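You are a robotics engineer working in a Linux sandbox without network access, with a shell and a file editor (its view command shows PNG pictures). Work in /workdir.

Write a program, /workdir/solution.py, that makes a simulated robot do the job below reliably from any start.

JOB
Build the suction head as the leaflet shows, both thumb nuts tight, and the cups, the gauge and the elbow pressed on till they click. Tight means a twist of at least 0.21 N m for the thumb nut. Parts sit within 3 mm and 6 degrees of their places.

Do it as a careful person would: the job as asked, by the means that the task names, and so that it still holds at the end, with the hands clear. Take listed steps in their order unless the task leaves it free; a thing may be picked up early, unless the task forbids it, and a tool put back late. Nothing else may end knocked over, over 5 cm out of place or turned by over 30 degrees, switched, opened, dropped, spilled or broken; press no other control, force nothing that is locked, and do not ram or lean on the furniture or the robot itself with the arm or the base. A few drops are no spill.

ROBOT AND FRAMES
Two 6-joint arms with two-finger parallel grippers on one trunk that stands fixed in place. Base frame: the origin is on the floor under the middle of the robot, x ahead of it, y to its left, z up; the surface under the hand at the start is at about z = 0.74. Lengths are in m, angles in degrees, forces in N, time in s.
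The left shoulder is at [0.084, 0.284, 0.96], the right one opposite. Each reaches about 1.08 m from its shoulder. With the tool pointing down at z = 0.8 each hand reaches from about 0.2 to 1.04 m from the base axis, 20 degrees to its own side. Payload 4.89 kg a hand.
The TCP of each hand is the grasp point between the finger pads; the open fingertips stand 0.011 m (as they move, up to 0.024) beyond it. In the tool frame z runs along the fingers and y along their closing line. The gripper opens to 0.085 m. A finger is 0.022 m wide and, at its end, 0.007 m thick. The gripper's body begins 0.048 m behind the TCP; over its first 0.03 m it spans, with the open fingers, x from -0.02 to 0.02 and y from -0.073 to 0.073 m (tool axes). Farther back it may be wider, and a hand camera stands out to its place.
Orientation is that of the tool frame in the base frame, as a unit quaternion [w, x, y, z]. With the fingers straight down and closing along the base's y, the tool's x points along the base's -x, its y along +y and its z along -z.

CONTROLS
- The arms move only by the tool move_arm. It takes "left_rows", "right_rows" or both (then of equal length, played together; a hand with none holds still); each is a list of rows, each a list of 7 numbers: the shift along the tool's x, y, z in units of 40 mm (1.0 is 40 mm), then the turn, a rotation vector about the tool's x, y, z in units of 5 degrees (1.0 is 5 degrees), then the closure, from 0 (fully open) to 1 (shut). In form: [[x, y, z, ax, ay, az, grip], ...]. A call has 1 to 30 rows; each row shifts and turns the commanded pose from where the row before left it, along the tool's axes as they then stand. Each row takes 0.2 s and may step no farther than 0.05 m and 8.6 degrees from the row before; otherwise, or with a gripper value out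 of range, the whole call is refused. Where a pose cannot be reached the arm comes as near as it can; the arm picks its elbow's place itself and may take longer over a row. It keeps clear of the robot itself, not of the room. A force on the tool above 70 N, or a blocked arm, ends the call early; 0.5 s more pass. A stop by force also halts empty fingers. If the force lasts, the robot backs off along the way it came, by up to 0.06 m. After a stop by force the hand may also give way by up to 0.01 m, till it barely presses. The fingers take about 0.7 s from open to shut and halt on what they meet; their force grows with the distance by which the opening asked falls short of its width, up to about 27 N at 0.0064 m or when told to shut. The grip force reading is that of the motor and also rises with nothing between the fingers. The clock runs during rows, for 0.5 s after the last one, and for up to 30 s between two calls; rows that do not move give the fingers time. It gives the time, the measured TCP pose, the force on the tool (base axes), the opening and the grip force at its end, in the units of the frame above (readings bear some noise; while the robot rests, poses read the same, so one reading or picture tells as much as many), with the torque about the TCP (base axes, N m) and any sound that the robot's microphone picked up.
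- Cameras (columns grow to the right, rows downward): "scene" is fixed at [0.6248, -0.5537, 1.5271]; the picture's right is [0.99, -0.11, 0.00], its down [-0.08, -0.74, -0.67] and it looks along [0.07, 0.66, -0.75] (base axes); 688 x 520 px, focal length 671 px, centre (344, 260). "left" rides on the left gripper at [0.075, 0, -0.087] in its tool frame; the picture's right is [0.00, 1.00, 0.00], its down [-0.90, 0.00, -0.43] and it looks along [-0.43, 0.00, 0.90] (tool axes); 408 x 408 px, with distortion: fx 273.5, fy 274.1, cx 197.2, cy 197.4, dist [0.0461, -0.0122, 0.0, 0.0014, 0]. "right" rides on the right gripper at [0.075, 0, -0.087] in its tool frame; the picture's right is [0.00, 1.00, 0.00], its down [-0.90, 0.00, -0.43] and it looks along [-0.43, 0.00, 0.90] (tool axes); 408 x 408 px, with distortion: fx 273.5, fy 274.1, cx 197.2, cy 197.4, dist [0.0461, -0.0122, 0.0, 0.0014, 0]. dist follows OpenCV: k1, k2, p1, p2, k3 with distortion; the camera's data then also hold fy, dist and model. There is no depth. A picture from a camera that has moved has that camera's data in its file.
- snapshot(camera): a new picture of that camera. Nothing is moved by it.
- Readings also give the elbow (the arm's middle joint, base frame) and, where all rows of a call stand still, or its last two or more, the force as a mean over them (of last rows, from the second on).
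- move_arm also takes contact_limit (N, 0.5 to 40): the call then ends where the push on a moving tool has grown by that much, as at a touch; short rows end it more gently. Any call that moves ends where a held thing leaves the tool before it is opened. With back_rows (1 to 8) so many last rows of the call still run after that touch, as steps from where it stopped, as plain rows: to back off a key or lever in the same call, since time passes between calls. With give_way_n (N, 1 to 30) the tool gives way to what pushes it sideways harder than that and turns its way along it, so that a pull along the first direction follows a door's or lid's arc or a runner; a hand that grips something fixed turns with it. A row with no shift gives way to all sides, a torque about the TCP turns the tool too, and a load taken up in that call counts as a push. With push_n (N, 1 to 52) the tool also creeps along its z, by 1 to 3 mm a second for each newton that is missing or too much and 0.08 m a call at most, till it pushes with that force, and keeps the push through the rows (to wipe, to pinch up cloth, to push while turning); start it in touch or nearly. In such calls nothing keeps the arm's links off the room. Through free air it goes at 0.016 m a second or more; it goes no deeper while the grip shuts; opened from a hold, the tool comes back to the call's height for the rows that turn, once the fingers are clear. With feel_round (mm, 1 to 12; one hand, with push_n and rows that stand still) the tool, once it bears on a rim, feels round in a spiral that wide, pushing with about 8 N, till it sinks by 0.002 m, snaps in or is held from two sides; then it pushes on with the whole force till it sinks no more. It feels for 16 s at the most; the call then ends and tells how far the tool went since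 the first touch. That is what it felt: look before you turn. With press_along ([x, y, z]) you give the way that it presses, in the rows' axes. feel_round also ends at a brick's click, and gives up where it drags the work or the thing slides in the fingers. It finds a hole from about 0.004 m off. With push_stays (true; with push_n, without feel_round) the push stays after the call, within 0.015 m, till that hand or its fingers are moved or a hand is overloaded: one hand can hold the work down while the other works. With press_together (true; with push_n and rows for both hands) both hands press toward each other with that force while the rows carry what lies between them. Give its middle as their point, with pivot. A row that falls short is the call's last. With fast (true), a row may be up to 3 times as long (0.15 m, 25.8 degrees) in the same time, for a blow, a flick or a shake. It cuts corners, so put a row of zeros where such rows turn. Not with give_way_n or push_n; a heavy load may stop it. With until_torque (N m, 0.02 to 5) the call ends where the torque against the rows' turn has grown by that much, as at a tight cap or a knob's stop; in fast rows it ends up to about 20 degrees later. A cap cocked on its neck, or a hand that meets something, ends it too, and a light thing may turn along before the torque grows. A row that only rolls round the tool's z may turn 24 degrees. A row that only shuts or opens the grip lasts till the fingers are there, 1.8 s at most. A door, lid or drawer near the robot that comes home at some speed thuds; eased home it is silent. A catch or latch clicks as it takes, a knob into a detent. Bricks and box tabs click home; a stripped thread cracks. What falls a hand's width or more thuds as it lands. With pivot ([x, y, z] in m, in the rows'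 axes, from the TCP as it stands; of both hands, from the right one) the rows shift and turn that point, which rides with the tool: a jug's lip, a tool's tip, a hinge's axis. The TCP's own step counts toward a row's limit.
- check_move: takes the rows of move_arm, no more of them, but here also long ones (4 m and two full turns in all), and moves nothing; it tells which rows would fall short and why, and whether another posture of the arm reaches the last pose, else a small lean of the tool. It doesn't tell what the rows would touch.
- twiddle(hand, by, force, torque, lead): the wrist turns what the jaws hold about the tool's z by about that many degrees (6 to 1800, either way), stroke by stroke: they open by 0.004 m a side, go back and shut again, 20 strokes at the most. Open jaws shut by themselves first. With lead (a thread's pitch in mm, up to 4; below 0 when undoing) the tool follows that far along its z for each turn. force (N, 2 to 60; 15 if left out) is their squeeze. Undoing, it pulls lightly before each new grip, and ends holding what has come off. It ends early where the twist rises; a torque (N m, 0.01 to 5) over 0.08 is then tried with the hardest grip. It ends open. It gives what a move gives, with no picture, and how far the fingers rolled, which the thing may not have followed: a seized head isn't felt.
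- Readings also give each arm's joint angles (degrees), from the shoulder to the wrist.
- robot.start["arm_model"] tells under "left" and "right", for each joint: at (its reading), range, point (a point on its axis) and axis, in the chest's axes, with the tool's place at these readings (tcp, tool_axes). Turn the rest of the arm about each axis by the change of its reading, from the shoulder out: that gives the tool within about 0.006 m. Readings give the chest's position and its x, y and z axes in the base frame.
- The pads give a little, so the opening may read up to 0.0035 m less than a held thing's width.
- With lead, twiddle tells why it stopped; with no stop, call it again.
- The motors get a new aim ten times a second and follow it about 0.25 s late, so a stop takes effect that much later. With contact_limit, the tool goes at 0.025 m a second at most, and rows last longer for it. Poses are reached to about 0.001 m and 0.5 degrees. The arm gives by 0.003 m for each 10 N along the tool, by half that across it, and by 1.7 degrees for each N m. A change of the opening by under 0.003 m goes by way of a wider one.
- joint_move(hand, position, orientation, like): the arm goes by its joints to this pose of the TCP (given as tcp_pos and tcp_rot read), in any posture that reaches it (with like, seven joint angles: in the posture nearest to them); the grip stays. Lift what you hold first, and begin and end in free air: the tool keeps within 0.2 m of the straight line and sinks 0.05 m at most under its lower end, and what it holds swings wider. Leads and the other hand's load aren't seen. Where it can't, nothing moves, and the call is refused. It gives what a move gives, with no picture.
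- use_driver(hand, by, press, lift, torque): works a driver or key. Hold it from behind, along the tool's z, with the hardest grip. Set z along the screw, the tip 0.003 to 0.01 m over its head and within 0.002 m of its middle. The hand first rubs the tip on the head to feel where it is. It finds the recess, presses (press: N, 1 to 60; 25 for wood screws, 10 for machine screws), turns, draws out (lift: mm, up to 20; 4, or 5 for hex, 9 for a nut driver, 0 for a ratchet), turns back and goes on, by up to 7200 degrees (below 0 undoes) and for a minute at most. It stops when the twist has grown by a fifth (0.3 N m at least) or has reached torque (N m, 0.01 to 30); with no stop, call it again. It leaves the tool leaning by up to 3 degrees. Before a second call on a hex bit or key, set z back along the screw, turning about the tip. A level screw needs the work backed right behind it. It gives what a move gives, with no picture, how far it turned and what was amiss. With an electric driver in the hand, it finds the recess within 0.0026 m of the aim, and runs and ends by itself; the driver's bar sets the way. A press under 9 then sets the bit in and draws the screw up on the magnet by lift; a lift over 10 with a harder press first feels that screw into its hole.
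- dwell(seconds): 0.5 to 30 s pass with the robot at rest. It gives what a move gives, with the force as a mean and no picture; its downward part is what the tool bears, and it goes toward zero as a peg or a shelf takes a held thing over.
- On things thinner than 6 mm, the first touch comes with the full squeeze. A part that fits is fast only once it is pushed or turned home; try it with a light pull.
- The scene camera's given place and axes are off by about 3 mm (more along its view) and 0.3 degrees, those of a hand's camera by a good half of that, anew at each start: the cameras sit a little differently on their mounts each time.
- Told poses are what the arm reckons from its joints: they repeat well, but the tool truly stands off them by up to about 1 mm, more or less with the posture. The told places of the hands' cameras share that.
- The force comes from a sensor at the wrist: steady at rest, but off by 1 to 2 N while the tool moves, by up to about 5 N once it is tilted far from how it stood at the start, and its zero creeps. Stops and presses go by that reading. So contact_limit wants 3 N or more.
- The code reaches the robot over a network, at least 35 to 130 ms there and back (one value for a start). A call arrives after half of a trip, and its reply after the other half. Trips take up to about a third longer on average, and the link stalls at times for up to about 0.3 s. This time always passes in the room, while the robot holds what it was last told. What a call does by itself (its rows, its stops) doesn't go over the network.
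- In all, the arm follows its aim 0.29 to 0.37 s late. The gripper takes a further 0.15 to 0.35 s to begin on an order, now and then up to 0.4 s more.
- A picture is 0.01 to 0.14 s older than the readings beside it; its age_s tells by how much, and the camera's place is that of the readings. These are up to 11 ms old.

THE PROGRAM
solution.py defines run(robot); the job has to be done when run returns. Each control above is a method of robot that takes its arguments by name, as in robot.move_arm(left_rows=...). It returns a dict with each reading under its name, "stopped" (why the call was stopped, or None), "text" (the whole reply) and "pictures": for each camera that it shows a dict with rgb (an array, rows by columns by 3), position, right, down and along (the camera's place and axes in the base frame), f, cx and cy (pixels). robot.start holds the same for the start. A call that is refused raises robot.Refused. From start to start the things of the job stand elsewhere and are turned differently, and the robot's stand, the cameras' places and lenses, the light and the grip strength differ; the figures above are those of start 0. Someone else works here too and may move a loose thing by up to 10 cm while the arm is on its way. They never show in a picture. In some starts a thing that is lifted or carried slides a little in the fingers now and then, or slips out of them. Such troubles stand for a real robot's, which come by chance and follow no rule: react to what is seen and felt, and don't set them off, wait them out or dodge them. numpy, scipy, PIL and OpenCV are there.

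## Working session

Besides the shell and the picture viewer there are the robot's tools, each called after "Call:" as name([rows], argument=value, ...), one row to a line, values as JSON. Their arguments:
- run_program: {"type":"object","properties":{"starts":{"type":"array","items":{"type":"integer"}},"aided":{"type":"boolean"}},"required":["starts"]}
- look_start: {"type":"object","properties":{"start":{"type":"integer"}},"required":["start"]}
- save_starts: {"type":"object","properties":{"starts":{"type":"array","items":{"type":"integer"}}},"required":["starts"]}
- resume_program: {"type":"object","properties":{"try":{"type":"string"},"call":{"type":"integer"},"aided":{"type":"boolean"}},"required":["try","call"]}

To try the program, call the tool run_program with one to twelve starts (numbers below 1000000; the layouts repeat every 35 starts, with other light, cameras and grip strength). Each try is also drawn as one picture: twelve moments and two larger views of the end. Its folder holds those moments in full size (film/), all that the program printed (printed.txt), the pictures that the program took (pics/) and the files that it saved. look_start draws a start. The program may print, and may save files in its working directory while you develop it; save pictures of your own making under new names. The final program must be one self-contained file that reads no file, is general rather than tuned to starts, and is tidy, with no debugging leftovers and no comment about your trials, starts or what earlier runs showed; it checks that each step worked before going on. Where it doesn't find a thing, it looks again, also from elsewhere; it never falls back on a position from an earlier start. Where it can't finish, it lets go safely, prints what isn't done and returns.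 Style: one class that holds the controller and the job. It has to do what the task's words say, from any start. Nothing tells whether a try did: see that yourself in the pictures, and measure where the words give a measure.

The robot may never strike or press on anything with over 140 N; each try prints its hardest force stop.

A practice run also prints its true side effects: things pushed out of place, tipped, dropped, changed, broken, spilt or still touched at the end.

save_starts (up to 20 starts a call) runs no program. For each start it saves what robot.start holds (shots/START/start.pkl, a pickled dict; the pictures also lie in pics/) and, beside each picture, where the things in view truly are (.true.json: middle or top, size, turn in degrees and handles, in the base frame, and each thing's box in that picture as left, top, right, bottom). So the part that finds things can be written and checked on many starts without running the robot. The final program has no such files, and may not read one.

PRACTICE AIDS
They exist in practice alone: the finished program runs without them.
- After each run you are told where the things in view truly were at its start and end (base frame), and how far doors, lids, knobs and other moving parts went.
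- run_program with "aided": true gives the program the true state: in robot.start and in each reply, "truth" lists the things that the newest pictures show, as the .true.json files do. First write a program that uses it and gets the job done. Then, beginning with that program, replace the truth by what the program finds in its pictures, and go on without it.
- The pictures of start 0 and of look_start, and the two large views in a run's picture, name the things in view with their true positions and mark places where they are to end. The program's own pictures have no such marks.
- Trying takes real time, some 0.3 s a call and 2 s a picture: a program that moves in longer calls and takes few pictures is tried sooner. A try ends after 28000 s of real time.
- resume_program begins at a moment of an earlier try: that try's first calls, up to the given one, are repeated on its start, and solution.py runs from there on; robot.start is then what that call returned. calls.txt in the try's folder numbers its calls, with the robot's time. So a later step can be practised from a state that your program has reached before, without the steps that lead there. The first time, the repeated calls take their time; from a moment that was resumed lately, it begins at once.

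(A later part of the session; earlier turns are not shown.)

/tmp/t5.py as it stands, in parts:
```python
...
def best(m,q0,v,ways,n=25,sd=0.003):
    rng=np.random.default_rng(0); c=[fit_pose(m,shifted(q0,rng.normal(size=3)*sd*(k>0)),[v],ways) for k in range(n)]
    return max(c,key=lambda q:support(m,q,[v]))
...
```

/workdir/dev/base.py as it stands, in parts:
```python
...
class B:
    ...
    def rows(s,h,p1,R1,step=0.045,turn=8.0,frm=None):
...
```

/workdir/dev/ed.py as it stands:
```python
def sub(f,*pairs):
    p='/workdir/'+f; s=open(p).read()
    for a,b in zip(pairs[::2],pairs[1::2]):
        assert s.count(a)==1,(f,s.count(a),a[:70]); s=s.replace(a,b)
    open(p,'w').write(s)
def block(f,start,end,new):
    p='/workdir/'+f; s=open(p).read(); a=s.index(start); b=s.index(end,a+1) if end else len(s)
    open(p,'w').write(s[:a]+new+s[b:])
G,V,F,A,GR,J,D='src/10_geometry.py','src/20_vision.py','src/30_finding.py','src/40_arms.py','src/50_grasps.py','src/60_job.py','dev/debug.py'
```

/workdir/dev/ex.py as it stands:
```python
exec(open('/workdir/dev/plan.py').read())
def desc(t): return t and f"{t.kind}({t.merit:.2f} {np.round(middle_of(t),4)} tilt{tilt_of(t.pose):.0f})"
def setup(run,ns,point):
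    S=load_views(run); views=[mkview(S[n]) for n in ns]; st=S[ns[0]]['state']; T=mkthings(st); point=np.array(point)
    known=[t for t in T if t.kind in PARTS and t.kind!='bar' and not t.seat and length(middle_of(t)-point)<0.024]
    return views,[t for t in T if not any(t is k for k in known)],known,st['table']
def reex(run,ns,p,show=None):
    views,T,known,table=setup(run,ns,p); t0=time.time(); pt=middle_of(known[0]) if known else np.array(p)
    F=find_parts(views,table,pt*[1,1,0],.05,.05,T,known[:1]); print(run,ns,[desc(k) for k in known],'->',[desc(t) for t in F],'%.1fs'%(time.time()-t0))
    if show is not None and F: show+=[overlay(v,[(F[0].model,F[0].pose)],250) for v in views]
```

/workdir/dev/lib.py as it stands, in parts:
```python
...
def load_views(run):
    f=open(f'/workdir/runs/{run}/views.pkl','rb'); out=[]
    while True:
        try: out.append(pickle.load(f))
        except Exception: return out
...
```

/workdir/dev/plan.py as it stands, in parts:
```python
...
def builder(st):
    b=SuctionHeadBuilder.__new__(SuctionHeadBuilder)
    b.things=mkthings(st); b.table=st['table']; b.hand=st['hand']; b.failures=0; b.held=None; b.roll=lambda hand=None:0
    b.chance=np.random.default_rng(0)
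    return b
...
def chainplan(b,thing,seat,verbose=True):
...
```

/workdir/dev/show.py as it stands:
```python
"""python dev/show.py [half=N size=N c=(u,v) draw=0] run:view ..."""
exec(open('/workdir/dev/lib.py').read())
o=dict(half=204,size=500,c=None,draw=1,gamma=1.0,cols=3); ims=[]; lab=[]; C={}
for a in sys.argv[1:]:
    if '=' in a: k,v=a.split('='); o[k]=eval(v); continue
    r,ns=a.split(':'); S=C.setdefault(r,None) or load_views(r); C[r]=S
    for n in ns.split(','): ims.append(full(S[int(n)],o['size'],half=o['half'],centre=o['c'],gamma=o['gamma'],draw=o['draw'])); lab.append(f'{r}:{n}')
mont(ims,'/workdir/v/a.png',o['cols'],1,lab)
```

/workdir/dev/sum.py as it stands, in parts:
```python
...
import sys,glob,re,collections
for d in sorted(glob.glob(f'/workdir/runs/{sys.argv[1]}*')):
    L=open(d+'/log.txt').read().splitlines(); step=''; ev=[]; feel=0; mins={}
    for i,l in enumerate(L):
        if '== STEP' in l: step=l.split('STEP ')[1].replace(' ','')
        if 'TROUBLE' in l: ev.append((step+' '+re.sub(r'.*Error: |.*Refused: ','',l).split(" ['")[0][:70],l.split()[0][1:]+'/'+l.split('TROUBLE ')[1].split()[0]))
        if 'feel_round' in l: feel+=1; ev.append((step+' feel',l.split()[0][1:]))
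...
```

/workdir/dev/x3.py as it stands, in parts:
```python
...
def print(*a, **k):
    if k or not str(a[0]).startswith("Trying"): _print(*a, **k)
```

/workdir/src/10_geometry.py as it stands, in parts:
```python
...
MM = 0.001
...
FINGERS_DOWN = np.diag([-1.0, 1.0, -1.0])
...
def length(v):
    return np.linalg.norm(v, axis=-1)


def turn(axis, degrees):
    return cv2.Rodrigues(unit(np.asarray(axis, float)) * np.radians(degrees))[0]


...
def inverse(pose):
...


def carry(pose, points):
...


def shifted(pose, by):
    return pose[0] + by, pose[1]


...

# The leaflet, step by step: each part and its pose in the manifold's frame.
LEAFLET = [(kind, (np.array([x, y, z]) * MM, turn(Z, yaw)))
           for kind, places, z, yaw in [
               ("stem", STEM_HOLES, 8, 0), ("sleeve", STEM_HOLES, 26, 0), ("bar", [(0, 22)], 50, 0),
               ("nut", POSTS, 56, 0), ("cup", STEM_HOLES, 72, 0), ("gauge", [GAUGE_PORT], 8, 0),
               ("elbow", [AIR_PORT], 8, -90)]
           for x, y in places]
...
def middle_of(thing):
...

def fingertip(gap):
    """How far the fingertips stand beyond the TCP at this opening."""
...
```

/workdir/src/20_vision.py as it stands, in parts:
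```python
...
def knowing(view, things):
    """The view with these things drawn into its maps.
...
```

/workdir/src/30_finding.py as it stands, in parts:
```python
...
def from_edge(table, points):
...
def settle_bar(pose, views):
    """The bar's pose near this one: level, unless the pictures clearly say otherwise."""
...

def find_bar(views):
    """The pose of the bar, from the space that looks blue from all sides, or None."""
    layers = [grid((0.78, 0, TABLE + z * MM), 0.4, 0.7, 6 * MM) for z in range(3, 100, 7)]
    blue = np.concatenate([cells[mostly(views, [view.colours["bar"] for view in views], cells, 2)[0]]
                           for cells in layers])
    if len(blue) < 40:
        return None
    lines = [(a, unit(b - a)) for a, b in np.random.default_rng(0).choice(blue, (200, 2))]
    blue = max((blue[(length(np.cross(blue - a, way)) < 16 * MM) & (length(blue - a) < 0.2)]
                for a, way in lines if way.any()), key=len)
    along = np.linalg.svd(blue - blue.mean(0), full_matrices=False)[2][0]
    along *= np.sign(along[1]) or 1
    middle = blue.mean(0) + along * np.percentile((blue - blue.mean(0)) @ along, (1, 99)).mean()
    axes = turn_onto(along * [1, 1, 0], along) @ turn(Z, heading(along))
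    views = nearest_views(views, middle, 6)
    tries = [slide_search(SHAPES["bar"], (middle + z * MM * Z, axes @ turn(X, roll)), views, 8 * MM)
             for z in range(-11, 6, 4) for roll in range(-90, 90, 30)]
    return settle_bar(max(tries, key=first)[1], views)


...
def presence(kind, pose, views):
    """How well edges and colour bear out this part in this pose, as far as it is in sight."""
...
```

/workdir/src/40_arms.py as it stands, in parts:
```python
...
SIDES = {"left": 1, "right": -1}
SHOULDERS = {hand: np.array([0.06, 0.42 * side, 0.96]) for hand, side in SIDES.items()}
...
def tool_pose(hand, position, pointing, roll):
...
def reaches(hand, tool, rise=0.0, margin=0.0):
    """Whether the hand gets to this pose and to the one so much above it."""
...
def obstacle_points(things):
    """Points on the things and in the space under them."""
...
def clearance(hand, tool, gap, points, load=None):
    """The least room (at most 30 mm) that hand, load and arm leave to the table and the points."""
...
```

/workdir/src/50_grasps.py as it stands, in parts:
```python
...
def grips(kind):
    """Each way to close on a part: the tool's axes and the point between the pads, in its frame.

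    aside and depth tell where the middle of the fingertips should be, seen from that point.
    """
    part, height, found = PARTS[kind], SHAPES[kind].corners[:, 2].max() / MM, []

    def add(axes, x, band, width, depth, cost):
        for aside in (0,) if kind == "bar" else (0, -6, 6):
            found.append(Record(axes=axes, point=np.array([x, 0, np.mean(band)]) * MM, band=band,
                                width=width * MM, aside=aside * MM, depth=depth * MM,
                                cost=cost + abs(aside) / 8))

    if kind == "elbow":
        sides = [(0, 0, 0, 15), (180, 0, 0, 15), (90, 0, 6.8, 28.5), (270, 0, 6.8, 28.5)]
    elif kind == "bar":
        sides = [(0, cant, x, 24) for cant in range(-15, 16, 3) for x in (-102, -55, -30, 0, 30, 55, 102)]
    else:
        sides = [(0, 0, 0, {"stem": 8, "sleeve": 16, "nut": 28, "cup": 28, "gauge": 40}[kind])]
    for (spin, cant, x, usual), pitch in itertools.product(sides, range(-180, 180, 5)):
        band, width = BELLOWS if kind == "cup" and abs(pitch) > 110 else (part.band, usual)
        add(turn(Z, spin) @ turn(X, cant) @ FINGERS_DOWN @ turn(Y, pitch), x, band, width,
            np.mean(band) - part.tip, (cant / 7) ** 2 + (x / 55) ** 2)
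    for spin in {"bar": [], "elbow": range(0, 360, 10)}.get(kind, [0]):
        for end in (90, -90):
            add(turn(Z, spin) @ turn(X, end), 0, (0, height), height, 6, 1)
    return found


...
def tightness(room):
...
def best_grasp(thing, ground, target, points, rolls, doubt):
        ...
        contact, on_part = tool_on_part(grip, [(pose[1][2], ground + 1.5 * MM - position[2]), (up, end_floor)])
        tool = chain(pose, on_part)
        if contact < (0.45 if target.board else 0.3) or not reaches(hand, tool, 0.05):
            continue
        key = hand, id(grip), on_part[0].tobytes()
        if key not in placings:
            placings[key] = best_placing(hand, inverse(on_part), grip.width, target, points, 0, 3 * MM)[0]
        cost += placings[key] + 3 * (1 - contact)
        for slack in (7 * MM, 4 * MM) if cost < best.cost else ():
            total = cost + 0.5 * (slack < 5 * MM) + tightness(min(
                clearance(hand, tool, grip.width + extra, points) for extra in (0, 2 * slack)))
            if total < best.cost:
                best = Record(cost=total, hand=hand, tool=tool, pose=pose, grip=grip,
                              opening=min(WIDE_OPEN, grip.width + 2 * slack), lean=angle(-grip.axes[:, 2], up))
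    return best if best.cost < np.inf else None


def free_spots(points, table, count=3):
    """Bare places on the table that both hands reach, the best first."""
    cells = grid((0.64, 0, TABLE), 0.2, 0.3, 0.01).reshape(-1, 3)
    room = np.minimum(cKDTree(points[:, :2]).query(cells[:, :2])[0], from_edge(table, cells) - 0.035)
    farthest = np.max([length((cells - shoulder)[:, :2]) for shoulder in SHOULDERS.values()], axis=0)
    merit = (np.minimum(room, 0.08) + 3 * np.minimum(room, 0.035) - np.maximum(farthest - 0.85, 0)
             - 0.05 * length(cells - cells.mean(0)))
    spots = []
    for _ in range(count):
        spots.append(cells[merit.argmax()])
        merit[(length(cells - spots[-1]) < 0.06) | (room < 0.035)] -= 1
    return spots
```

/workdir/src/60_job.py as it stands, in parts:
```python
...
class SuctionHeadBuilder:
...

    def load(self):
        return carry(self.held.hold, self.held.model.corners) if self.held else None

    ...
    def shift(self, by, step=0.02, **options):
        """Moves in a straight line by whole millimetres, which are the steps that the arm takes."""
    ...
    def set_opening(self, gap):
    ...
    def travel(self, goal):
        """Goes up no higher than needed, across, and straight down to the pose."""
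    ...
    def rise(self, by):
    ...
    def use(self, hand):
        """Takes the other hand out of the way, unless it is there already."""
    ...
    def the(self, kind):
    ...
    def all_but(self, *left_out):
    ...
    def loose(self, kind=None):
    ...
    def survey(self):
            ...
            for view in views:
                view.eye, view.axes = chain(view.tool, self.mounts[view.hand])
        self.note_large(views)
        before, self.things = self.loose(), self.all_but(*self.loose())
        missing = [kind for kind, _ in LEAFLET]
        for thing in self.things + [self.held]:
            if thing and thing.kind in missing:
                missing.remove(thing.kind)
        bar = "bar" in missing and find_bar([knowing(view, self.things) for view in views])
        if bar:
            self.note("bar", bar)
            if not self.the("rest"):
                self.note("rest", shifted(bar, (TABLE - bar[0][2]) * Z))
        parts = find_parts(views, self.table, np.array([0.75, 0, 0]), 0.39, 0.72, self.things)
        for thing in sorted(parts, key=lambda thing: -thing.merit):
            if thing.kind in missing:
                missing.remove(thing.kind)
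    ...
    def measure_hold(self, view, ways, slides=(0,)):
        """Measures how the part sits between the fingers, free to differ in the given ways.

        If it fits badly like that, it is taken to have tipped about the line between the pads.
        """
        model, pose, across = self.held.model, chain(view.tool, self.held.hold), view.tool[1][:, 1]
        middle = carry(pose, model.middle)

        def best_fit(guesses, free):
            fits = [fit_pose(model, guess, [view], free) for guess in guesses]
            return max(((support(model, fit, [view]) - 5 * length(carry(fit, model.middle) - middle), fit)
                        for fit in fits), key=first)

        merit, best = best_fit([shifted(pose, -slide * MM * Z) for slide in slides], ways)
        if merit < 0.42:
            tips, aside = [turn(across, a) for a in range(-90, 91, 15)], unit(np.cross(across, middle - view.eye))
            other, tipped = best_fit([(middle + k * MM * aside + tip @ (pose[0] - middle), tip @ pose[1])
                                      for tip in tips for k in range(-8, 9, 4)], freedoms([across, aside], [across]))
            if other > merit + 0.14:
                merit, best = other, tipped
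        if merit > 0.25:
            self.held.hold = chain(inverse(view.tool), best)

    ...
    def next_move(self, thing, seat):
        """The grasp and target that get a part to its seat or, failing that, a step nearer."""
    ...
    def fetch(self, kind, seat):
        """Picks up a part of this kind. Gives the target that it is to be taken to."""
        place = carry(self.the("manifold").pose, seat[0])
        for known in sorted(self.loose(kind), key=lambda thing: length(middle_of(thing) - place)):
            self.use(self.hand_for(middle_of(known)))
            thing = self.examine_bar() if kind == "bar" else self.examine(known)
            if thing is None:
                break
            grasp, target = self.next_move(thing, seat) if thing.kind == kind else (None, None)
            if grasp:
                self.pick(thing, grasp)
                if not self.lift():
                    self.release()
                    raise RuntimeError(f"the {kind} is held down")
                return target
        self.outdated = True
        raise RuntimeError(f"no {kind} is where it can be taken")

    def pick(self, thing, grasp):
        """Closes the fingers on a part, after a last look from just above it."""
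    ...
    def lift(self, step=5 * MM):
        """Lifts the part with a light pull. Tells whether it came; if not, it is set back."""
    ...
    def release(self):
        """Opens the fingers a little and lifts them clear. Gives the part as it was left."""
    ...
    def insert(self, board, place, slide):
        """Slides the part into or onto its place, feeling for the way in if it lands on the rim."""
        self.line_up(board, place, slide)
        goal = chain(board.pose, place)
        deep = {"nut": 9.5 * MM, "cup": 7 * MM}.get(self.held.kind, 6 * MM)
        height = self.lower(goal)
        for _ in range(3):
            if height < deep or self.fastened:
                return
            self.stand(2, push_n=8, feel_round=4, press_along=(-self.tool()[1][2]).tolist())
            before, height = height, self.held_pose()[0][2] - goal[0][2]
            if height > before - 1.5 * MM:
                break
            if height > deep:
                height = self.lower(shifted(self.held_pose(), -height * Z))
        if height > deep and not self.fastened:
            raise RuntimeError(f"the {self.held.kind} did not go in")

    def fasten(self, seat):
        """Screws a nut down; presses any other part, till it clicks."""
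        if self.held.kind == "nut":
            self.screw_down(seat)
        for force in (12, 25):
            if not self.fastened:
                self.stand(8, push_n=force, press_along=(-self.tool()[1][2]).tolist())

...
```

Call:
run_program(starts=[39,41,59,44,7,11], aided=true)

```text
start 39: the program ran to its end; ended at 904 s after 351 calls; force stops 0; side effects: none; picture: runs/019_start39/film.png
truly, at the start (base frame, m): vacuum manifold middle [0.821, -0.065, 0.774], turned -75.0 degrees; brass stem middle [0.826, 0.212, 0.783], turned -76.0 degrees; nylon sleeve middle [0.942, -0.431, 0.752], turned 148.0 degrees; brass stem middle [0.841, 0.154, 0.783], turned -76.0 degrees; nylon sleeve middle [0.688, -0.054, 0.752], turned 47.0 degrees; brass stem middle [0.884, 0.227, 0.783], turned -76.0 degrees; nylon sleeve middle [0.633, -0.118, 0.752], turned -50.0 degrees; brass stem middle [0.899, 0.169, 0.783], turned -76.0 degrees; nylon sleeve middle [0.677, -0.256, 0.752], turned -139.0 degrees; clamp bar middle [0.971, -0.126, 0.757], turned -90.0 degrees; suction cup middle [0.727, -0.552, 0.752], turned -111.0 degrees; suction cup middle [0.666, -0.355, 0.752], turned -39.0 degrees; suction cup middle [0.843, -0.251, 0.752], turned 101.0 degrees; suction cup middle [1.035, -0.343, 0.752], turned -90.0 degrees; thumb nut middle [0.831, -0.347, 0.755], turned 13.0 degrees; thumb nut middle [0.787, -0.429, 0.755], turned 41.0 degrees
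truly, at the end (base frame, m): vacuum manifold middle [0.821, -0.065, 0.774], turned -75.0 degrees; brass stem middle [0.826, 0.212, 0.783], turned -76.0 degrees; nylon sleeve middle [0.942, -0.431, 0.752], turned 148.0 degrees; brass stem middle [0.821, 0.106, 0.746], turned -108.0 degrees; nylon sleeve middle [0.688, -0.054, 0.752], turned 47.0 degrees; brass stem middle [0.884, 0.227, 0.783], turned -76.0 degrees; nylon sleeve middle [0.633, -0.118, 0.752], turned -50.0 degrees; brass stem middle [0.899, 0.169, 0.783], turned -76.0 degrees; nylon sleeve middle [0.677, -0.256, 0.752], turned -139.0 degrees; clamp bar middle [0.971, -0.126, 0.757], turned -90.0 degrees; suction cup middle [0.727, -0.552, 0.752], turned -111.0 degrees; suction cup middle [0.666, -0.355, 0.752], turned -39.0 degrees; suction cup middle [0.843, -0.251, 0.752], turned 101.0 degrees; suction cup middle [1.035, -0.343, 0.752], turned -90.0 degrees; thumb nut middle [0.831, -0.347, 0.755], turned 13.0 degrees; thumb nut middle [0.787, -0.429, 0.755], turned 41.0 degrees
FAILED stem

start 41: the program ran to its end; ended at 1201 s after 596 calls; force stops 0; side effects: none; picture: runs/019_start41/film.png
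truly, at the start (base frame, m): vacuum manifold middle [0.653, 0.004, 0.774], turned -90.0 degrees; brass stem middle [0.572, 0.289, 0.783], turned -96.0 degrees; nylon sleeve middle [0.73, 0.013, 0.752], turned -66.0 degrees; brass stem middle [0.566, 0.23, 0.783], turned -96.0 degrees; nylon sleeve middle [0.85, -0.136, 0.752], turned 15.0 degrees; brass stem middle [0.632, 0.283, 0.783], turned -96.0 degrees; nylon sleeve middle [0.798, -0.258, 0.752], turned 17.0 degrees; brass stem middle [0.625, 0.223, 0.783], turned -96.0 degrees; nylon sleeve middle [0.728, -0.467, 0.752], turned 105.0 degrees; clamp bar middle [0.81, 0.038, 0.757], turned -95.0 degrees; suction cup middle [0.708, -0.164, 0.752], turned 73.0 degrees; suction cup middle [0.58, -0.344, 0.76], turned -41.0 degrees; suction cup middle [0.607, -0.164, 0.752], turned -83.0 degrees; suction cup middle [0.901, -0.244, 0.752], turned -4.0 degrees; thumb nut middle [0.749, -0.246, 0.755], turned -145.0 degrees; thumb nut middle [0.715, -0.391, 0.751], turned 147.0 degrees
truly, at the end (base frame, m): vacuum manifold middle [0.652, 0.004, 0.774], turned -90.0 degrees; brass stem middle [0.572, 0.289, 0.783], turned -96.0 degrees; nylon sleeve middle [0.674, 0.07, 0.778], turned 19.0 degrees; brass stem middle [0.566, 0.23, 0.783], turned -96.0 degrees; nylon sleeve middle [0.85, -0.136, 0.752], turned 15.0 degrees; brass stem middle [0.632, 0.283, 0.783], turned -96.0 degrees; brass stem middle [0.674, 0.07, 0.784], turned 0.0 degrees; nylon sleeve middle [0.728, -0.467, 0.752], turned 105.0 degrees; clamp bar middle [0.675, 0.004, 0.793], turned -90.0 degrees; suction cup middle [0.674, 0.07, 0.824], turned 75.0 degrees; suction cup middle [0.58, -0.343, 0.76], turned -40.0 degrees; suction cup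 middle [0.607, -0.164, 0.752], turned -83.0 degrees; thumb nut middle [0.674, 0.12, 0.803], turned -138.0 degrees; thumb nut middle [0.715, -0.391, 0.751], turned 147.0 degrees; vacuum gauge middle [0.63, 0.048, 0.768], turned -9.0 degrees; air elbow middle [0.624, -0.04, 0.766], turned -90.0 degrees

start 59: the program ran to its end; ended at 1451 s after 732 calls; force stops 0; side effects: none; picture: runs/019_start59/film.png
truly, at the start (base frame, m): vacuum manifold middle [0.678, 0.067, 0.774], turned -86.0 degrees; brass stem middle [0.646, 0.374, 0.783], turned -79.0 degrees; nylon sleeve middle [0.855, -0.114, 0.752], turned -105.0 degrees; brass stem middle [0.657, 0.315, 0.783], turned -79.0 degrees; nylon sleeve middle [0.569, 0.061, 0.752], turned -178.0 degrees; brass stem middle [0.705, 0.385, 0.783], turned -79.0 degrees; nylon sleeve middle [0.596, 0.024, 0.752], turned 11.0 degrees; brass stem middle [0.716, 0.326, 0.783], turned -79.0 degrees; nylon sleeve middle [0.821, -0.104, 0.752], turned 178.0 degrees; clamp bar middle [0.806, 0.12, 0.757], turned -82.0 degrees; suction cup middle [0.806, -0.205, 0.752], turned 15.0 degrees; suction cup middle [0.523, -0.309, 0.752], turned 159.0 degrees; suction cup middle [0.588, -0.306, 0.752], turned 158.0 degrees; suction cup middle [0.523, -0.084, 0.752], turned 125.0 degrees; thumb nut middle [0.853, -0.161, 0.747], turned -51.0 degrees; thumb nut middle [0.782, -0.054, 0.747], turned -165.0 degrees
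truly, at the end (base frame, m): vacuum manifold middle [0.678, 0.068, 0.774], turned -87.0 degrees; brass stem middle [0.646, 0.374, 0.783], turned -79.0 degrees; nylon sleeve middle [0.855, -0.114, 0.752], turned -105.0 degrees; brass stem middle [0.696, 0.135, 0.784], turned 87.0 degrees; brass stem middle [0.705, 0.385, 0.783], turned -79.0 degrees; nylon sleeve middle [0.596, 0.024, 0.752], turned 11.0 degrees; brass stem middle [0.716, 0.326, 0.783], turned -79.0 degrees; nylon sleeve middle [0.821, -0.104, 0.752], turned 178.0 degrees; clamp bar middle [0.699, 0.069, 0.793], turned -87.0 degrees; suction cup middle [0.806, -0.205, 0.752], turned 15.0 degrees; suction cup middle [0.523, -0.309, 0.752], turned 159.0 degrees; suction cup middle [0.588, -0.306, 0.752], turned 158.0 degrees; suction cup middle [0.696, 0.135, 0.824], turned 170.0 degrees; thumb nut middle [0.853, -0.161, 0.747], turned -51.0 degrees; thumb nut middle [0.693, 0.185, 0.803], turned -120.0 degrees; vacuum gauge middle [0.653, 0.11, 0.768], turned 81.0 degrees

start 44: the program ran to its end; ended at 1693 s after 783 calls; force stops 0; side effects: none; picture: runs/019_start44/film.png
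truly, at the start (base frame, m): vacuum manifold middle [0.784, -0.099, 0.774], turned -85.0 degrees; brass stem middle [0.732, 0.174, 0.783], turned -91.0 degrees; nylon sleeve middle [0.9, -0.427, 0.76], turned -87.0 degrees; brass stem middle [0.731, 0.114, 0.783], turned -91.0 degrees; nylon sleeve middle [0.665, -0.323, 0.752], turned 172.0 degrees; brass stem middle [0.792, 0.174, 0.783], turned -91.0 degrees; nylon sleeve middle [1.018, 0.013, 0.752], turned -31.0 degrees; brass stem middle [0.791, 0.114, 0.783], turned -91.0 degrees; nylon sleeve middle [0.656, -0.125, 0.752], turned -109.0 degrees; clamp bar middle [0.935, -0.104, 0.757], turned -80.0 degrees; suction cup middle [0.98, -0.365, 0.752], turned 103.0 degrees; suction cup middle [0.872, -0.263, 0.752], turned -97.0 degrees; suction cup middle [0.896, -0.514, 0.752], turned -136.0 degrees; suction cup middle [0.655, -0.281, 0.752], turned -101.0 degrees; thumb nut middle [0.949, -0.27, 0.747], turned 131.0 degrees; thumb nut middle [0.79, -0.309, 0.755], turned -2.0 degrees
truly, at the end (base frame, m): vacuum manifold middle [0.784, -0.1, 0.774], turned -84.0 degrees; brass stem middle [0.732, 0.174, 0.783], turned -91.0 degrees; nylon sleeve middle [0.9, -0.427, 0.76], turned -88.0 degrees; brass stem middle [0.731, 0.114, 0.783], turned -91.0 degrees; nylon sleeve middle [0.665, -0.323, 0.752], turned 172.0 degrees; brass stem middle [0.792, 0.174, 0.783], turned -91.0 degrees; nylon sleeve middle [1.018, 0.013, 0.752], turned -31.0 degrees; brass stem middle [0.799, -0.032, 0.784], turned -175.0 degrees; nylon sleeve middle [0.799, -0.032, 0.778], turned -133.0 degrees; clamp bar middle [0.806, -0.098, 0.793], turned -85.0 degrees; suction cup middle [0.98, -0.365, 0.752], turned 103.0 degrees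; suction cup middle [0.799, -0.032, 0.824], turned 97.0 degrees; suction cup middle [0.896, -0.514, 0.752], turned -136.0 degrees; suction cup middle [0.655, -0.281, 0.752], turned -101.0 degrees; thumb nut middle [0.949, -0.27, 0.747], turned 131.0 degrees; thumb nut middle [0.794, 0.018, 0.803], turned 116.0 degrees

start 7: the program ran to its end; ended at 1091 s after 572 calls; force stops 0; side effects: none; picture: runs/019_start7/film.png
truly, at the start (base frame, m): vacuum manifold middle [0.783, 0.07, 0.774], turned -97.0 degrees; brass stem middle [0.633, 0.313, 0.783], turned -89.0 degrees; nylon sleeve middle [0.751, -0.118, 0.752], turned 142.0 degrees; brass stem middle [0.635, 0.253, 0.783], turned -89.0 degrees; nylon sleeve middle [0.792, -0.144, 0.752], turned -157.0 degrees; brass stem middle [0.693, 0.315, 0.783], turned -89.0 degrees; nylon sleeve middle [0.646, -0.284, 0.748], turned 88.0 degrees; brass stem middle [0.695, 0.255, 0.783], turned -89.0 degrees; nylon sleeve middle [0.72, -0.208, 0.76], turned -108.0 degrees; clamp bar middle [0.893, 0.055, 0.757], turned -82.0 degrees; suction cup middle [0.602, -0.097, 0.752], turned 105.0 degrees; suction cup middle [0.981, -0.099, 0.752], turned 11.0 degrees; suction cup middle [0.948, -0.205, 0.752], turned 11.0 degrees; suction cup middle [0.928, -0.283, 0.752], turned 68.0 degrees; thumb nut middle [0.886, -0.107, 0.747], turned -106.0 degrees; thumb nut middle [0.846, -0.242, 0.755], turned 58.0 degrees
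truly, at the end (base frame, m): vacuum manifold middle [0.783, 0.071, 0.774], turned -97.0 degrees; brass stem middle [0.633, 0.313, 0.783], turned -89.0 degrees; brass stem middle [0.635, 0.253, 0.783], turned -89.0 degrees; nylon sleeve middle [0.792, -0.144, 0.752], turned -157.0 degrees; brass stem middle [0.693, 0.315, 0.783], turned -89.0 degrees; nylon sleeve middle [0.646, -0.284, 0.748], turned 88.0 degrees; brass stem middle [0.812, 0.134, 0.784], turned -95.0 degrees; nylon sleeve middle [0.72, -0.208, 0.76], turned -108.0 degrees; clamp bar middle [0.805, 0.068, 0.793], turned -97.0 degrees; suction cup middle [0.602, -0.097, 0.752], turned 105.0 degrees; suction cup middle [0.812, 0.134, 0.824], turned 104.0 degrees; suction cup middle [0.948, -0.205, 0.752], turned 11.0 degrees; suction cup middle [0.928, -0.283, 0.752], turned 68.0 degrees; thumb nut middle [0.818, 0.184, 0.803], turned -115.0 degrees; thumb nut middle [0.846, -0.242, 0.755], turned 58.0 degrees; vacuum gauge middle [0.766, 0.118, 0.768], turned -54.0 degrees

start 11: the program ran to its end; ended at 1733 s after 800 calls; force stops 0; side effects: none; picture: runs/019_start11/film.png
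truly, at the start (base frame, m): vacuum manifold middle [0.614, 0.048, 0.774], turned 146.0 degrees; brass stem middle [0.707, 0.283, 0.783], turned -82.0 degrees; nylon sleeve middle [0.9, -0.218, 0.752], turned -39.0 degrees; brass stem middle [0.715, 0.223, 0.783], turned -82.0 degrees; nylon sleeve middle [0.608, -0.256, 0.76], turned -143.0 degrees; brass stem middle [0.766, 0.291, 0.783], turned -82.0 degrees; nylon sleeve middle [0.746, -0.341, 0.76], turned 59.0 degrees; brass stem middle [0.775, 0.231, 0.783], turned -82.0 degrees; nylon sleeve middle [0.534, -0.169, 0.752], turned 170.0 degrees; clamp bar middle [0.792, -0.047, 0.757], turned -89.0 degrees; suction cup middle [0.761, -0.396, 0.752], turned -166.0 degrees; suction cup middle [0.525, -0.217, 0.752], turned -123.0 degrees; suction cup middle [0.852, -0.182, 0.752], turned 59.0 degrees; suction cup middle [0.688, -0.313, 0.76], turned -155.0 degrees; thumb nut middle [0.668, -0.424, 0.747], turned 146.0 degrees; thumb nut middle [0.669, -0.12, 0.747], turned -52.0 degrees
truly, at the end (base frame, m): vacuum manifold middle [0.614, 0.048, 0.774], turned 146.0 degrees; brass stem middle [0.707, 0.283, 0.783], turned -82.0 degrees; nylon sleeve middle [0.9, -0.218, 0.752], turned -39.0 degrees; brass stem middle [0.658, -0.007, 0.784], turned -70.0 degrees; nylon sleeve middle [0.608, -0.256, 0.76], turned -143.0 degrees; brass stem middle [0.766, 0.291, 0.783], turned -82.0 degrees; nylon sleeve middle [0.746, -0.341, 0.76], turned 59.0 degrees; brass stem middle [0.775, 0.231, 0.783], turned -82.0 degrees; clamp bar middle [0.602, 0.03, 0.793], turned -34.0 degrees; suction cup middle [0.761, -0.396, 0.752], turned -166.0 degrees; suction cup middle [0.658, -0.007, 0.824], turned -128.0 degrees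; suction cup middle [0.852, -0.182, 0.752], turned 59.0 degrees; suction cup middle [0.688, -0.313, 0.76], turned -155.0 degrees; thumb nut middle [0.668, -0.424, 0.747], turned 146.0 degrees; thumb nut middle [0.699, -0.035, 0.803], turned 46.0 degrees; vacuum gauge middle [0.663, 0.042, 0.768], turned 2.0 degrees
FAILED elbow
```

```bash
cd /workdir && cat > dev/story.py <<'E'
"""python dev/story.py RUN : one line per step"""
import sys,glob,re,itertools
for d in sorted(glob.glob(f'/workdir/runs/{sys.argv[1]}*')):
    print(d.split('/')[-1]); rows=[]
    for l in open(d+'/log.txt'):
        if '== STEP' in l: rows.append([l.split('STEP ')[1].strip().replace(' ','')+':'])
        if not rows: continue
        e=None
        if m:=re.search(r'examine v(\d+) \w+ (\w+)\(([\d.]+) .*? tilt(\d+)',l): e=f'v{m[1]}:{m[2][:2]}{m[3][1:]}/{m[4]}'
        elif m:=re.search(r'examine (bar )?v(\d+) (\w+ )?None',l): e=f'v{m[2]}:None'
        elif m:=re.search(r'move (\w)\w+ cost .*lean (\S+) .* to (\w)',l): e=f'{m[1]}{m[2].replace("->",">")}{m[3].upper()}'
        elif 'move None' in l: e='NOGRASP'
        elif 'TROUBLE' in l:
            e=re.sub(r'.*Error: |.*Refused: ','',l).split(" ['")[0]
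            e='DROP' if 'DROPPED' in e else '!' if 'can be taken' in e else '<'+e[:48]+'>'
        elif 'feel_round' in l: e='feel'
        elif 'RESULT' in l: e=l.split()[-1]
        if e: rows[-1].append(e)
    for r in rows:
        if len(r)>3+len(sys.argv[2:])*int(sys.argv[-1] if len(sys.argv)>2 else 0): print('  ',' '.join(r)[:420])
E
python dev/story.py 019
```

```text
019_start11
   0stem: v20:st.55/0 l0>0S DROP v38:st.27/0 l0>0S True
   15gauge: v44:ga.51/0 l0>0S DROP v60:ga.51/4 l4>0S feel True
   16elbow: v66:el.54/90 r55>35R DROP ! v94:el.54/179 NOGRASP ! v108:el.53/180 NOGRASP ! ! ! v146:el.54/180 NOGRASP ! v160:el.47/180 NOGRASP ! ! v186:el.57/180 NOGRASP ! v200:el.53/180 NOGRASP ! False
   4sleeve: v214:sl.73/0 l0>0S DROP v230:sl.74/90 r40>50T v234:sl.64/0 r0>0S True
   8bar: r0>0S DROP l0>0S True
   11cup: v262:cu.67/0 l0>0S DROP v278:cu.56/81 r41>40T v282:cu.71/0 r0>0S True
   9nut: v288:nu.63/0 r0>0S DROP v304:nu.60/180 l60>30T v308:nu.53/90 r40>50T v312:nu.53/0 r0>0S <the hand has no room to turn the nut> True
019_start39
   0stem: v20:st.55/0 l0>0S DROP v38:st.37/96 NOGRASP ! v54:st.38/96 NOGRASP ! v70:st.36/95 NOGRASP ! v86:st.36/96 NOGRASP ! v102:st.40/96 NOGRASP ! v118:st.37/96 NOGRASP ! v134:st.37/95 NOGRASP ! v150:st.39/96 NOGRASP ! v166:st.39/96 NOGRASP ! v182:st.34/95 NOGRASP ! False
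019_start41
   0stem: v20:st.49/0 l0>0S DROP v38:st.34/95 r0>0T v44:st.36/95 r40>55R v50:st.43/0 l0>0S True
   15gauge: v56:ga.56/3 l7>10S DROP v73:ga.44/90 l40>50R v80:ga.37/0 l0>0S True
   16elbow: v86:el.59/90 r45>45R DROP v102:el.56/90 l35>55R v109:el.33/0 r0>0S True
   4sleeve: v115:sl.73/0 r0>0S DROP v133:sl.30/0 r0>0S True
   8bar: r0>0S DROP l0>0S True
   11cup: v161:cu.77/0 l0>0S DROP v177:cu.63/67 r42>25T v181:cu.73/0 l0>0S True
   9nut: v187:nu.53/0 r0>0S DROP v204:nu.44/0 r0>0S True
019_start44
   0stem: v20:st.48/0 l0>0S DROP v38:st.25/97 r3>5T <the fingers met something on their way to the st> v43:st.31/95 l5>5T v49:st.27/95 r45>50R v56:st.39/0 l0>0S True
   15gauge: v64:None ! v78:ga.50/55 l35>25R DROP v96:None ! v112:ga.36/90 l21>15T v116:ga.48/90 r47>45R v123:ga.29/3 r3>0S feel True
   16elbow: v129:el.53/90 r50>40R DROP v145:el.53/90 r45>45R v152:el.38/0 l0>0S feel True
   4sleeve: v164:sl.48/0 r0>0S DROP v180:sl.65/90 r35>55T v184:sl.60/0 r0>0S True
   8bar: r6>6S DROP r6>6S True
   11cup: v212:cu.66/6 r6>0S DROP v228:cu.54/180 r30>60T v232:cu.59/67 r34>35T v236:cu.72/0 l0>0S True
   9nut: v242:nu.55/0 r0>0S DROP v258:nu.54/180 l40>50T v262:nu.56/90 r30>60T v266:nu.65/0 r0>0S True
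019_start59
   0stem: v20:st.46/0 l0>0S DROP v38:st.31/95 l16>5T <the stem can not be put down as it is held> v44:None ! v60:st.28/96 r56>40R feel v65:st.53/0 l0>0S True
   15gauge: v71:ga.48/0 r0>0S DROP v88:ga.44/91 l52>40R v95:ga.31/3 l3>0S True
   16elbow: v101:el.51/90 l60>30R DROP v117:el.48/90 l50>40R v124:el.33/0 l5>5S True
   4sleeve: v130:sl.61/0 r0>0S DROP v146:sl.70/90 l15>0T v150:sl.79/90 l30>60T v154:sl.63/0 r0>0S <the sleeve has been moved> v159:None ! v173:sl.63/0 r0>0S True
   8bar: v179:None ! l0>0S DROP l0>0S True
   11cup: v215:cu.66/0 l0>0S DROP v231:cu.46/180 l45>45T v235:cu.52/67 r32>35T v239:cu.69/0 l0>0S True
   9nut: v245:nu.54/0 r0>0S DROP v261:nu.46/0 l0>0S True
019_start7
   0stem: v20:st.52/0 l0>0S DROP v38:st.31/0 l0>0S feel True
   15gauge: v45:ga.47/3 l3>0S DROP v61:ga.48/90 l42>50R v68:ga.37/0 l0>0S True
   16elbow: v74:el.56/90 l0>0T DROP v90:el.57/90 l60>30R v97:el.29/0 l0>0S feel True
   4sleeve: v103:sl.55/0 l0>0S DROP v119:sl.62/0 l0>0S True
   8bar: l0>0S DROP l0>0S feel True
   11cup: v147:cu.68/0 r15>15T DROP v163:cu.54/180 r50>40T v167:cu.64/67 l32>35T v171:cu.76/0 l0>0S True
   9nut: v177:nu.70/0 r0>0T DROP v193:nu.56/0 l10>10S <the hand has no room to turn the nut> True
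```

```bash
cd /workdir && for s in 7 11; do grep -B7 -A12 "no room" runs/019_start$s/log.txt | cut -c1-170; echo; done; grep -B7 -A5 "can not be put" runs/019_start59/log.txt | cut -c1-190; OMP_NUM_THREADS=1 python dev/show.py size=330 cols=4 draw=1 019_start39:51 019_start11:93 019_start44:61,93 019_start59:38,41,154,178
```

```text
[491 t948 r1245]   lined [-1.12 -0.72 16.66] [ 0.24 -0.14  0.06]
[492 t950 r1246]   lowered [-0.4   0.36  7.46] [0.7, 1.2, 0.9] stop
[495 t953 r1248]   refit v196 manifold [-0.46  0.48] -0.08 sup 0.57
[501 t968 r1260]   refit v197 manifold [ 0.26 -0.26] -0.03 sup 0.56
[507 t980 r1269]   refit v198 manifold [-0.16  0.46] -0.03 sup 0.55
[513 t991 r1279]   refit v199 manifold [-0.13 -0.23] 0.04 sup 0.57
[519 t1000 r1287]   refit v200 manifold [-0.12  0.39] 0.11 sup 0.61
[521 t1002 r1288] TROUBLE v201 pres0.71 RuntimeError: the hand has no room to turn the nut ['install', 'advance', 'deliver2', 'deliver', 'fasten', 'screw_down']
[525 t1007 r1291]   refit v201 manifold [0.17 0.3 ] -0.03 sup 0.67
[527 t1010 r1293]   refit v202 manifold [ 0.   -0.01] -0.01 sup 0.72
[529 t1013 r1296]   refit v203 manifold [-0.02 -0.08] 0.02 sup 0.70
[529 t1013 r1296]  INSPECT v201+3 nut 0.76 [ 0.  -0.1  2.9] False
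[534 t1020 r1302]   hold v205 d [ 0.01 -0.01  0.  ] [0. 0. 0.] sup 0.72 gap 27.6
[534 t1020 r1302]   picked pres 0.76 [ 0.3 -0.   0.6]
[536 t1022 r1305]   lift held down
[539 t1027 r1308]   refit v206 manifold [ 0.15 -0.18] -0.17 sup 0.54
[545 t1041 r1320]   refit v207 manifold [ 0.2  -0.04] 0.05 sup 0.54
[551 t1053 r1332]   refit v208 manifold [-0.28  0.01] -0.04 sup 0.54
[555 t1068 r1351]    play {'fast': False, 'until_torque': 0.1} went [-0.1  0.8 -0.8] F [0.8, 0.9, 0.0] M -0.14 stopped in row 20 (left hand): the torque grew by the amoun
[558 t1070 r1353]   refit v209 manifold [-0.18  0.1 ] 0.06 sup 0.59

[710 t1580 r2212]   refit v316 manifold [ 0.1 -0.1] -0.09 sup 0.55
[716 t1594 r2221]   refit v317 manifold [-0.16  0.16] -0.08 sup 0.56
[722 t1608 r2231]   refit v318 manifold [ 0.05 -0.13] 0.01 sup 0.57
[728 t1620 r2240]   refit v319 manifold [-0.05  0.21] -0.03 sup 0.56
[734 t1632 r2249]   refit v320 manifold [-0.14 -0.19] -0.01 sup 0.57
[740 t1642 r2258]   refit v321 manifold [ 0.36 -0.32] 0.04 sup 0.55
[747 t1661 r2277]   refit v322 manifold [-0.6  -0.11] 0.1 sup 0.48
[749 t1664 r2279] TROUBLE v323 pres0.69 RuntimeError: the hand has no room to turn the nut ['install', 'advance', 'deliver2', 'deliver', 'fasten', 'screw_down']
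[753 t1669 r2282]   refit v323 manifold [0.04 0.34] -0.05 sup 0.66
[753 t1669 r2282]  INSPECT v323+1 nut 0.73 [ 0.1 -0.1 -0.3] False
[760 t1685 r2290]   hold v325 d [-0.03  0.07  0.  ] [-0.  0. -0.] sup 0.64 gap 27.3
[760 t1685 r2290]   picked pres 0.70 [-0.3 -0.3 -0.3]
[762 t1687 r2293]   lift held down
[765 t1690 r2295]   refit v326 manifold [-0.14 -0.08] 0.05 sup 0.65
[768 t1694 r2298]    play {'fast': False, 'until_torque': 0.1} went [ 0.   0.  -0.1] F [-0.7, 0.9, -0.9] M -0.11 stopped in row 3 (left hand): the torque grew by the amou
[771 t1697 r2300]   refit v327 manifold [0.12 0.06] -0.01 sup 0.65
[795 t1724 r2330]   tighten True idle 0.00 [0.1, 0.14, 0.16, 0.17, 0.15, 0.22, 0.24, 0.26, 0.31, 0.25, 0.27, 0.29, 0.22, 0.22, 0.21, 0.14, 0.16, 0.12, 0.18, 0.23, 0.35, 0
[799 t1728 r2333]   refit v328 manifold [ 0.52 -0.01] 0.13 sup 0.78
[799 t1728 r2333]  INSPECT v328+1 nut 0.72 [-0.1 -0.2 -1.8] True
[799 t1728 r2333] RESULT 9 True

[43 t87 r127]   picked pres 0.60 [ 0.8 -1.2 -0.9]
[46 t92 r130] TROUBLE v22 pres0.60 RuntimeError: DROPPED stem at [0.661 0.255 0.849] ['install', 'advance', 'deliver2']
[67 t113 r256] SURVEY v34 bar:1.00 sleeve:0.67 cup:0.67 sleeve:0.67 sleeve:0.66 cup:0.66 nut:0.64 cup:0.63 sleeve:0.62 cup:0.57/180 nut:0.53 gauge:0.48 elbow:0.42/90 stem:0.37 stem:0.36 elbo
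[77 t162 r285]  examine v38 left stem(0.31 [0.6322 0.2597 0.7463] tilt95) [ 0.2 -0.6 -0. ] new: []
[77 t162 r297]  move left cost 4.01 lean 16->5 open 0.022 to table
[82 t179 r305]   hold v39 d [ 26.64   1.8  -25.81] [  0.  -59.1  -0. ] sup 0.45 gap 6.7
[82 t179 r305]   picked pres 0.43 [-0.  -0.9  0.9]
[83 t182 r307] TROUBLE v40 pres0.43 RuntimeError: the stem can not be put down as it is held ['install', 'advance', 'deliver2', 'deliver']
[87 t192 r314]   lowered [ 1.28  0.56 -0.9 ] [0.7, -1.1, 0.6] 
[97 t209 r332]  examine v44 left None None new: ['stem(0.34 [ 0.5905 -0.0155  0.7463] tilt95)']
[97 t209 r332] TROUBLE v44 pres0.43 RuntimeError: no stem is where it can be taken ['install', 'advance', 'fetch']
[118 t231 r459] SURVEY v56 bar:1.00/34 cup:0.58 sleeve:0.56 sleeve:0.55 sleeve:0.54/12 cup:0.52/180 nut:0.52 cup:0.52 sleeve:0.51 nut:0.51 gauge:0.48 cup:0.45 elbow:0.44/90 stem:0.43 stem:0.
[127 t280 r490]  examine v60 left stem(0.28 [ 0.5903 -0.0159  0.7463] tilt96) [0.  0.1 0. ] new: []
```

View /workdir/v/a.png

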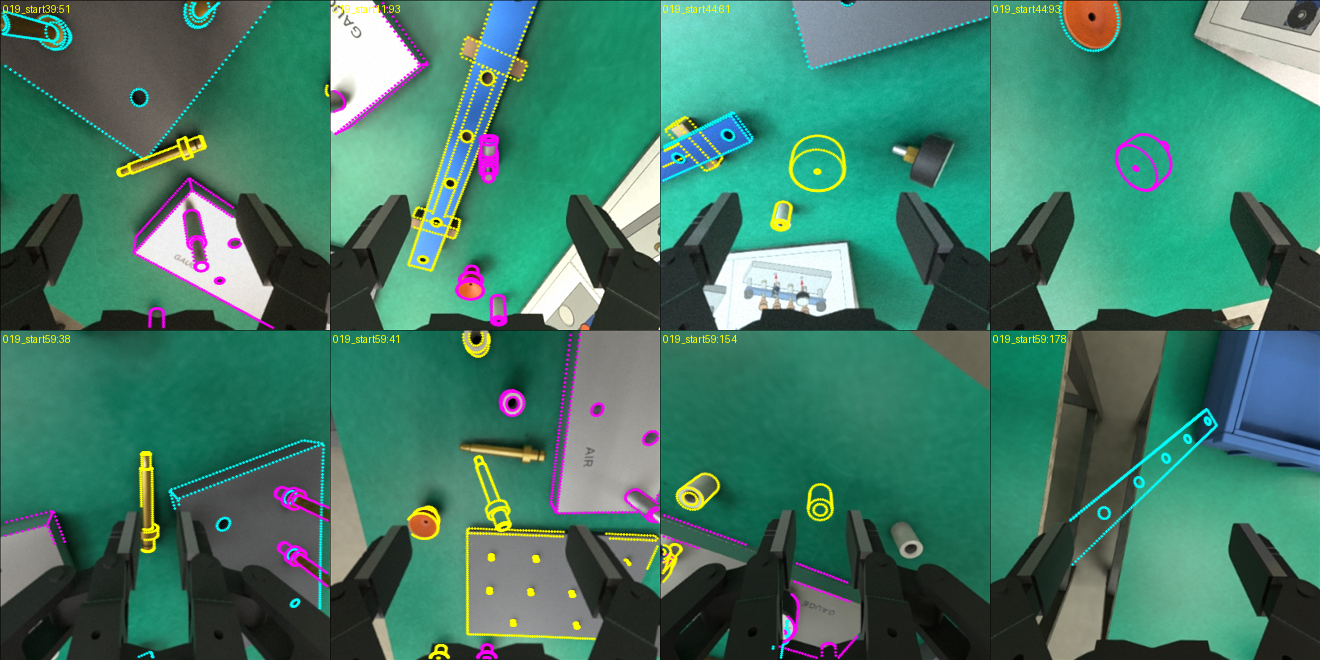

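```bash
cd /workdir && python - <<'E'
exec(open('/workdir/dev/ed.py').read())
sub(F,'def find_bar(views):','def find_bar(views, table):',
'''                           for cells in layers])
    if len(blue) < 40:''','''                           for cells in layers])
    blue = blue[from_edge(table, blue) > -0.04]
    if len(blue) < 40:''',
'''    return settle_bar(max(tries, key=first)[1], views)
''','''    pose = settle_bar(max(tries, key=first)[1], views) if views else None
    return pose if pose and presence("bar", pose, views) > 0.25 else None
''')
sub(GR,'''            np.mean(band) - part.tip, (cant / 7) ** 2 + (x / 55) ** 2)
''','''            np.mean(band) - part.tip, (cant / 7) ** 2 + (x / 55) ** 2)
    for (band, width), pitch in itertools.product(STEM_ENDS * (kind == "stem"), range(-180, 180, 10)):
        add(FINGERS_DOWN @ turn(Y, pitch), 0, band, width, 5, 2)
''','''        for slack in (7 * MM, 4 * MM) if cost < best.cost else ():
            total = cost + 0.5 * (slack < 5 * MM) + tightness(min(''','''        for slack, risk in ((7 * MM, 0), (4 * MM, 0.5), (2.5 * MM, 2)) if cost < best.cost else ():
            total = cost + risk + tightness(min(''')
sub(G,'''
# The leaflet, step by step''','''STEM_ENDS = [((12, 18), 16), ((56, 73), 8)]  # the same for a stem whose middle is hemmed in

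# The leaflet, step by step''')
sub(J,'find_bar([knowing(view, self.things) for view in views])','find_bar([knowing(view, self.things) for view in views], self.table)',
'''        if merit < 0.42:
            tips''','''        if merit < 0.42 and self.held.kind not in ("stem", "bar"):
            tips''','if other > merit + 0.14:','if other > max(0.44, merit + 0.14):',
'If it fits badly like that, it is taken to have tipped about the line between the pads.','A stubby part that fits badly like that may have tipped about the line between the pads.',
'''        place = carry(self.the("manifold").pose, seat[0])
        for known in''','''        place, hemmed_in = carry(self.the("manifold").pose, seat[0]), None
        for known in''',
'''            if thing is None:
                break
            grasp, target = self.next_move(thing, seat) if thing.kind == kind else (None, None)
            if grasp:
                self.pick(thing, grasp)
                if not self.lift():
                    self.release()
                    raise RuntimeError(f"the {kind} is held down")
                return target
        self.outdated = True
        raise RuntimeError(f"no {kind} is where it can be taken")
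''','''            if thing is None or thing.kind != kind:
                break
            grasp, target = self.next_move(thing, seat)
            if grasp:
                self.pick(thing, grasp)
                if not self.lift():
                    self.release()
                    raise RuntimeError(f"the {kind} is held down")
                return target
            hemmed_in = thing
        else:
            if hemmed_in:
                self.draw_out(hemmed_in)
                raise RuntimeError(f"the {kind} had to be drawn into the open")
        self.outdated = True
        raise RuntimeError(f"no {kind} is where it was last seen")

    def draw_out(self, thing):
        """Sets the shut fingers on a part that they can't close round, and slides it into the open."""
        hand, tool, way = best_drag(thing, obstacle_points(self.all_but(thing)), self.table, self.failures)
        self.use(hand)
        self.set_opening(2 * MM)
        self.travel(shifted(tool, 15 * MM * Z))
        if self.shift(-19 * MM * Z, 2 * MM, contact_limit=3):
            self.shift(way, 2 * MM, push_n=4, press_along=self.downward())
            thing.pose = shifted(thing.pose, 0.7 * way)
        self.rise(0.04)
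''',
'''feel_round=4, press_along=(-self.tool()[1][2]).tolist())''','''feel_round=4, press_along=self.downward())''',
'''push_n=force, press_along=(-self.tool()[1][2]).tolist())''','''push_n=force, press_along=self.downward())''',
'''    def load(self):''','''    def downward(self):
        return (-self.tool()[1][2]).tolist()

    def load(self):''')
sub(GR,'''def free_spots(''','''def best_drag(thing, points, table, doubt):
    """How shut fingers best slide a part away from the points: (hand, pose on its top, level way)."""
    cloud, tree = carry(thing.pose, thing.model.cloud), cKDTree(points)
    top = cloud[cloud[:, 2] > cloud[:, 2].max() - 1.5 * MM].mean(0)

    def freedom(way):
        rooms = [min(tree.query(cloud + share * way)[0].min(), from_edge(table, cloud + 2 * way).min()) / share
                 for share in (0.25, 0.5, 1)]
        return np.minimum(rooms, 0.04).mean() + doubt * MM * np.random.rand()

    ways = sorted((0.03 * turn(Z, yaw) @ X for yaw in range(0, 360, 20)), key=freedom, reverse=True)
    for way, lean, ahead, roll, hand in itertools.product(
            ways[:8], (0, 15, 30), (0, 0.1, 0.2), range(-90, 91, 15), SIDES):
        pointing = turn(np.cross(top - SHOULDERS[hand], Z), lean) @ -Z
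        axes = tool_pose(hand, top, pointing, roll)[1]
        corner = np.clip(-10 * axes[2], -1, 1) * [9 * MM, 6 * MM, 0] + fingertip(0) * Z
        tool = top + ahead * way - axes @ corner, axes
        if all(reaches(hand, pose, 0.05) and clearance(hand, pose, 2 * MM, points) > MM
               for pose in (shifted(tool, share * way) for share in (0, 0.5, 1))):
            return hand, tool, way
    raise RuntimeError(f"the fingers can't get at the {thing.kind}")


def free_spots(''')
sub('dev/story.py',"'can be taken' in e","'last seen' in e")
E
OMP_NUM_THREADS=1 python - <<'E'
exec(open('/workdir/dev/ex.py').read())
for run,n,kind,k,p in (('019_start39',38,'stem',0,(0.821,0.106,0.746)),('019_start11',94,'elbow',16,None)):
    b=builder(load_views(run)[n]['state']); t=min(b.loose(kind),key=lambda t: length(middle_of(t)-p) if p else 0); print(desc(t),t.pose[1].round(2).tolist())
    pts=obstacle_points(b.all_but(t)); print('gap',cKDTree(pts).query(carry(t.pose,t.model.cloud))[0].min())
    if kind=='elbow': print(carry(inverse(b.the('bar').pose),carry(t.pose,t.model.corners))[:,1].round(4).min(),carry(inverse(b.the('bar').pose),carry(t.pose,t.model.corners))[:,1].round(4).max(),b.the('bar').pose)
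    t0=time.time(); d=best_drag(t,pts,b.table,0); print(d[0],d[1][0],d[2],time.time()-t0)
    print(chainplan(b,t,LEAFLET[k][1]))
E
```

```text
stem(0.37 [0.8205 0.1068 0.7463] tilt96) [[0.12, -0.25, -0.96], [0.08, -0.96, 0.26], [-0.99, -0.11, -0.1]]
gap 0.005531135123966359
left [0.843  0.101  0.7799] [ 0.015 -0.026  0.   ] 0.0165402889251709
l c2.9 6>5 table/95 (6s) | r c7.5 55>40 rack/0 (1s) | l c0.0 0>0 seat/0 (0s)
elbow(0.54 [ 0.8148 -0.0377  0.757 ] tilt179) [[-0.36, 0.93, 0.01], [0.93, 0.36, -0.0], [-0.0, 0.01, -1.0]]
gap 0.0016765371579746961
-0.0344 -0.0114 (array([ 0.7923, -0.0464,  0.7538]), array([[-0.0176, -0.9998,  0.    ],
       [ 0.9998, -0.0176,  0.    ],
       [ 0.    ,  0.    ,  1.    ]]))
right [ 0.8175 -0.0451  0.798 ] [0.03 0.   0.  ] 0.016680240631103516
NONE(16s)
```

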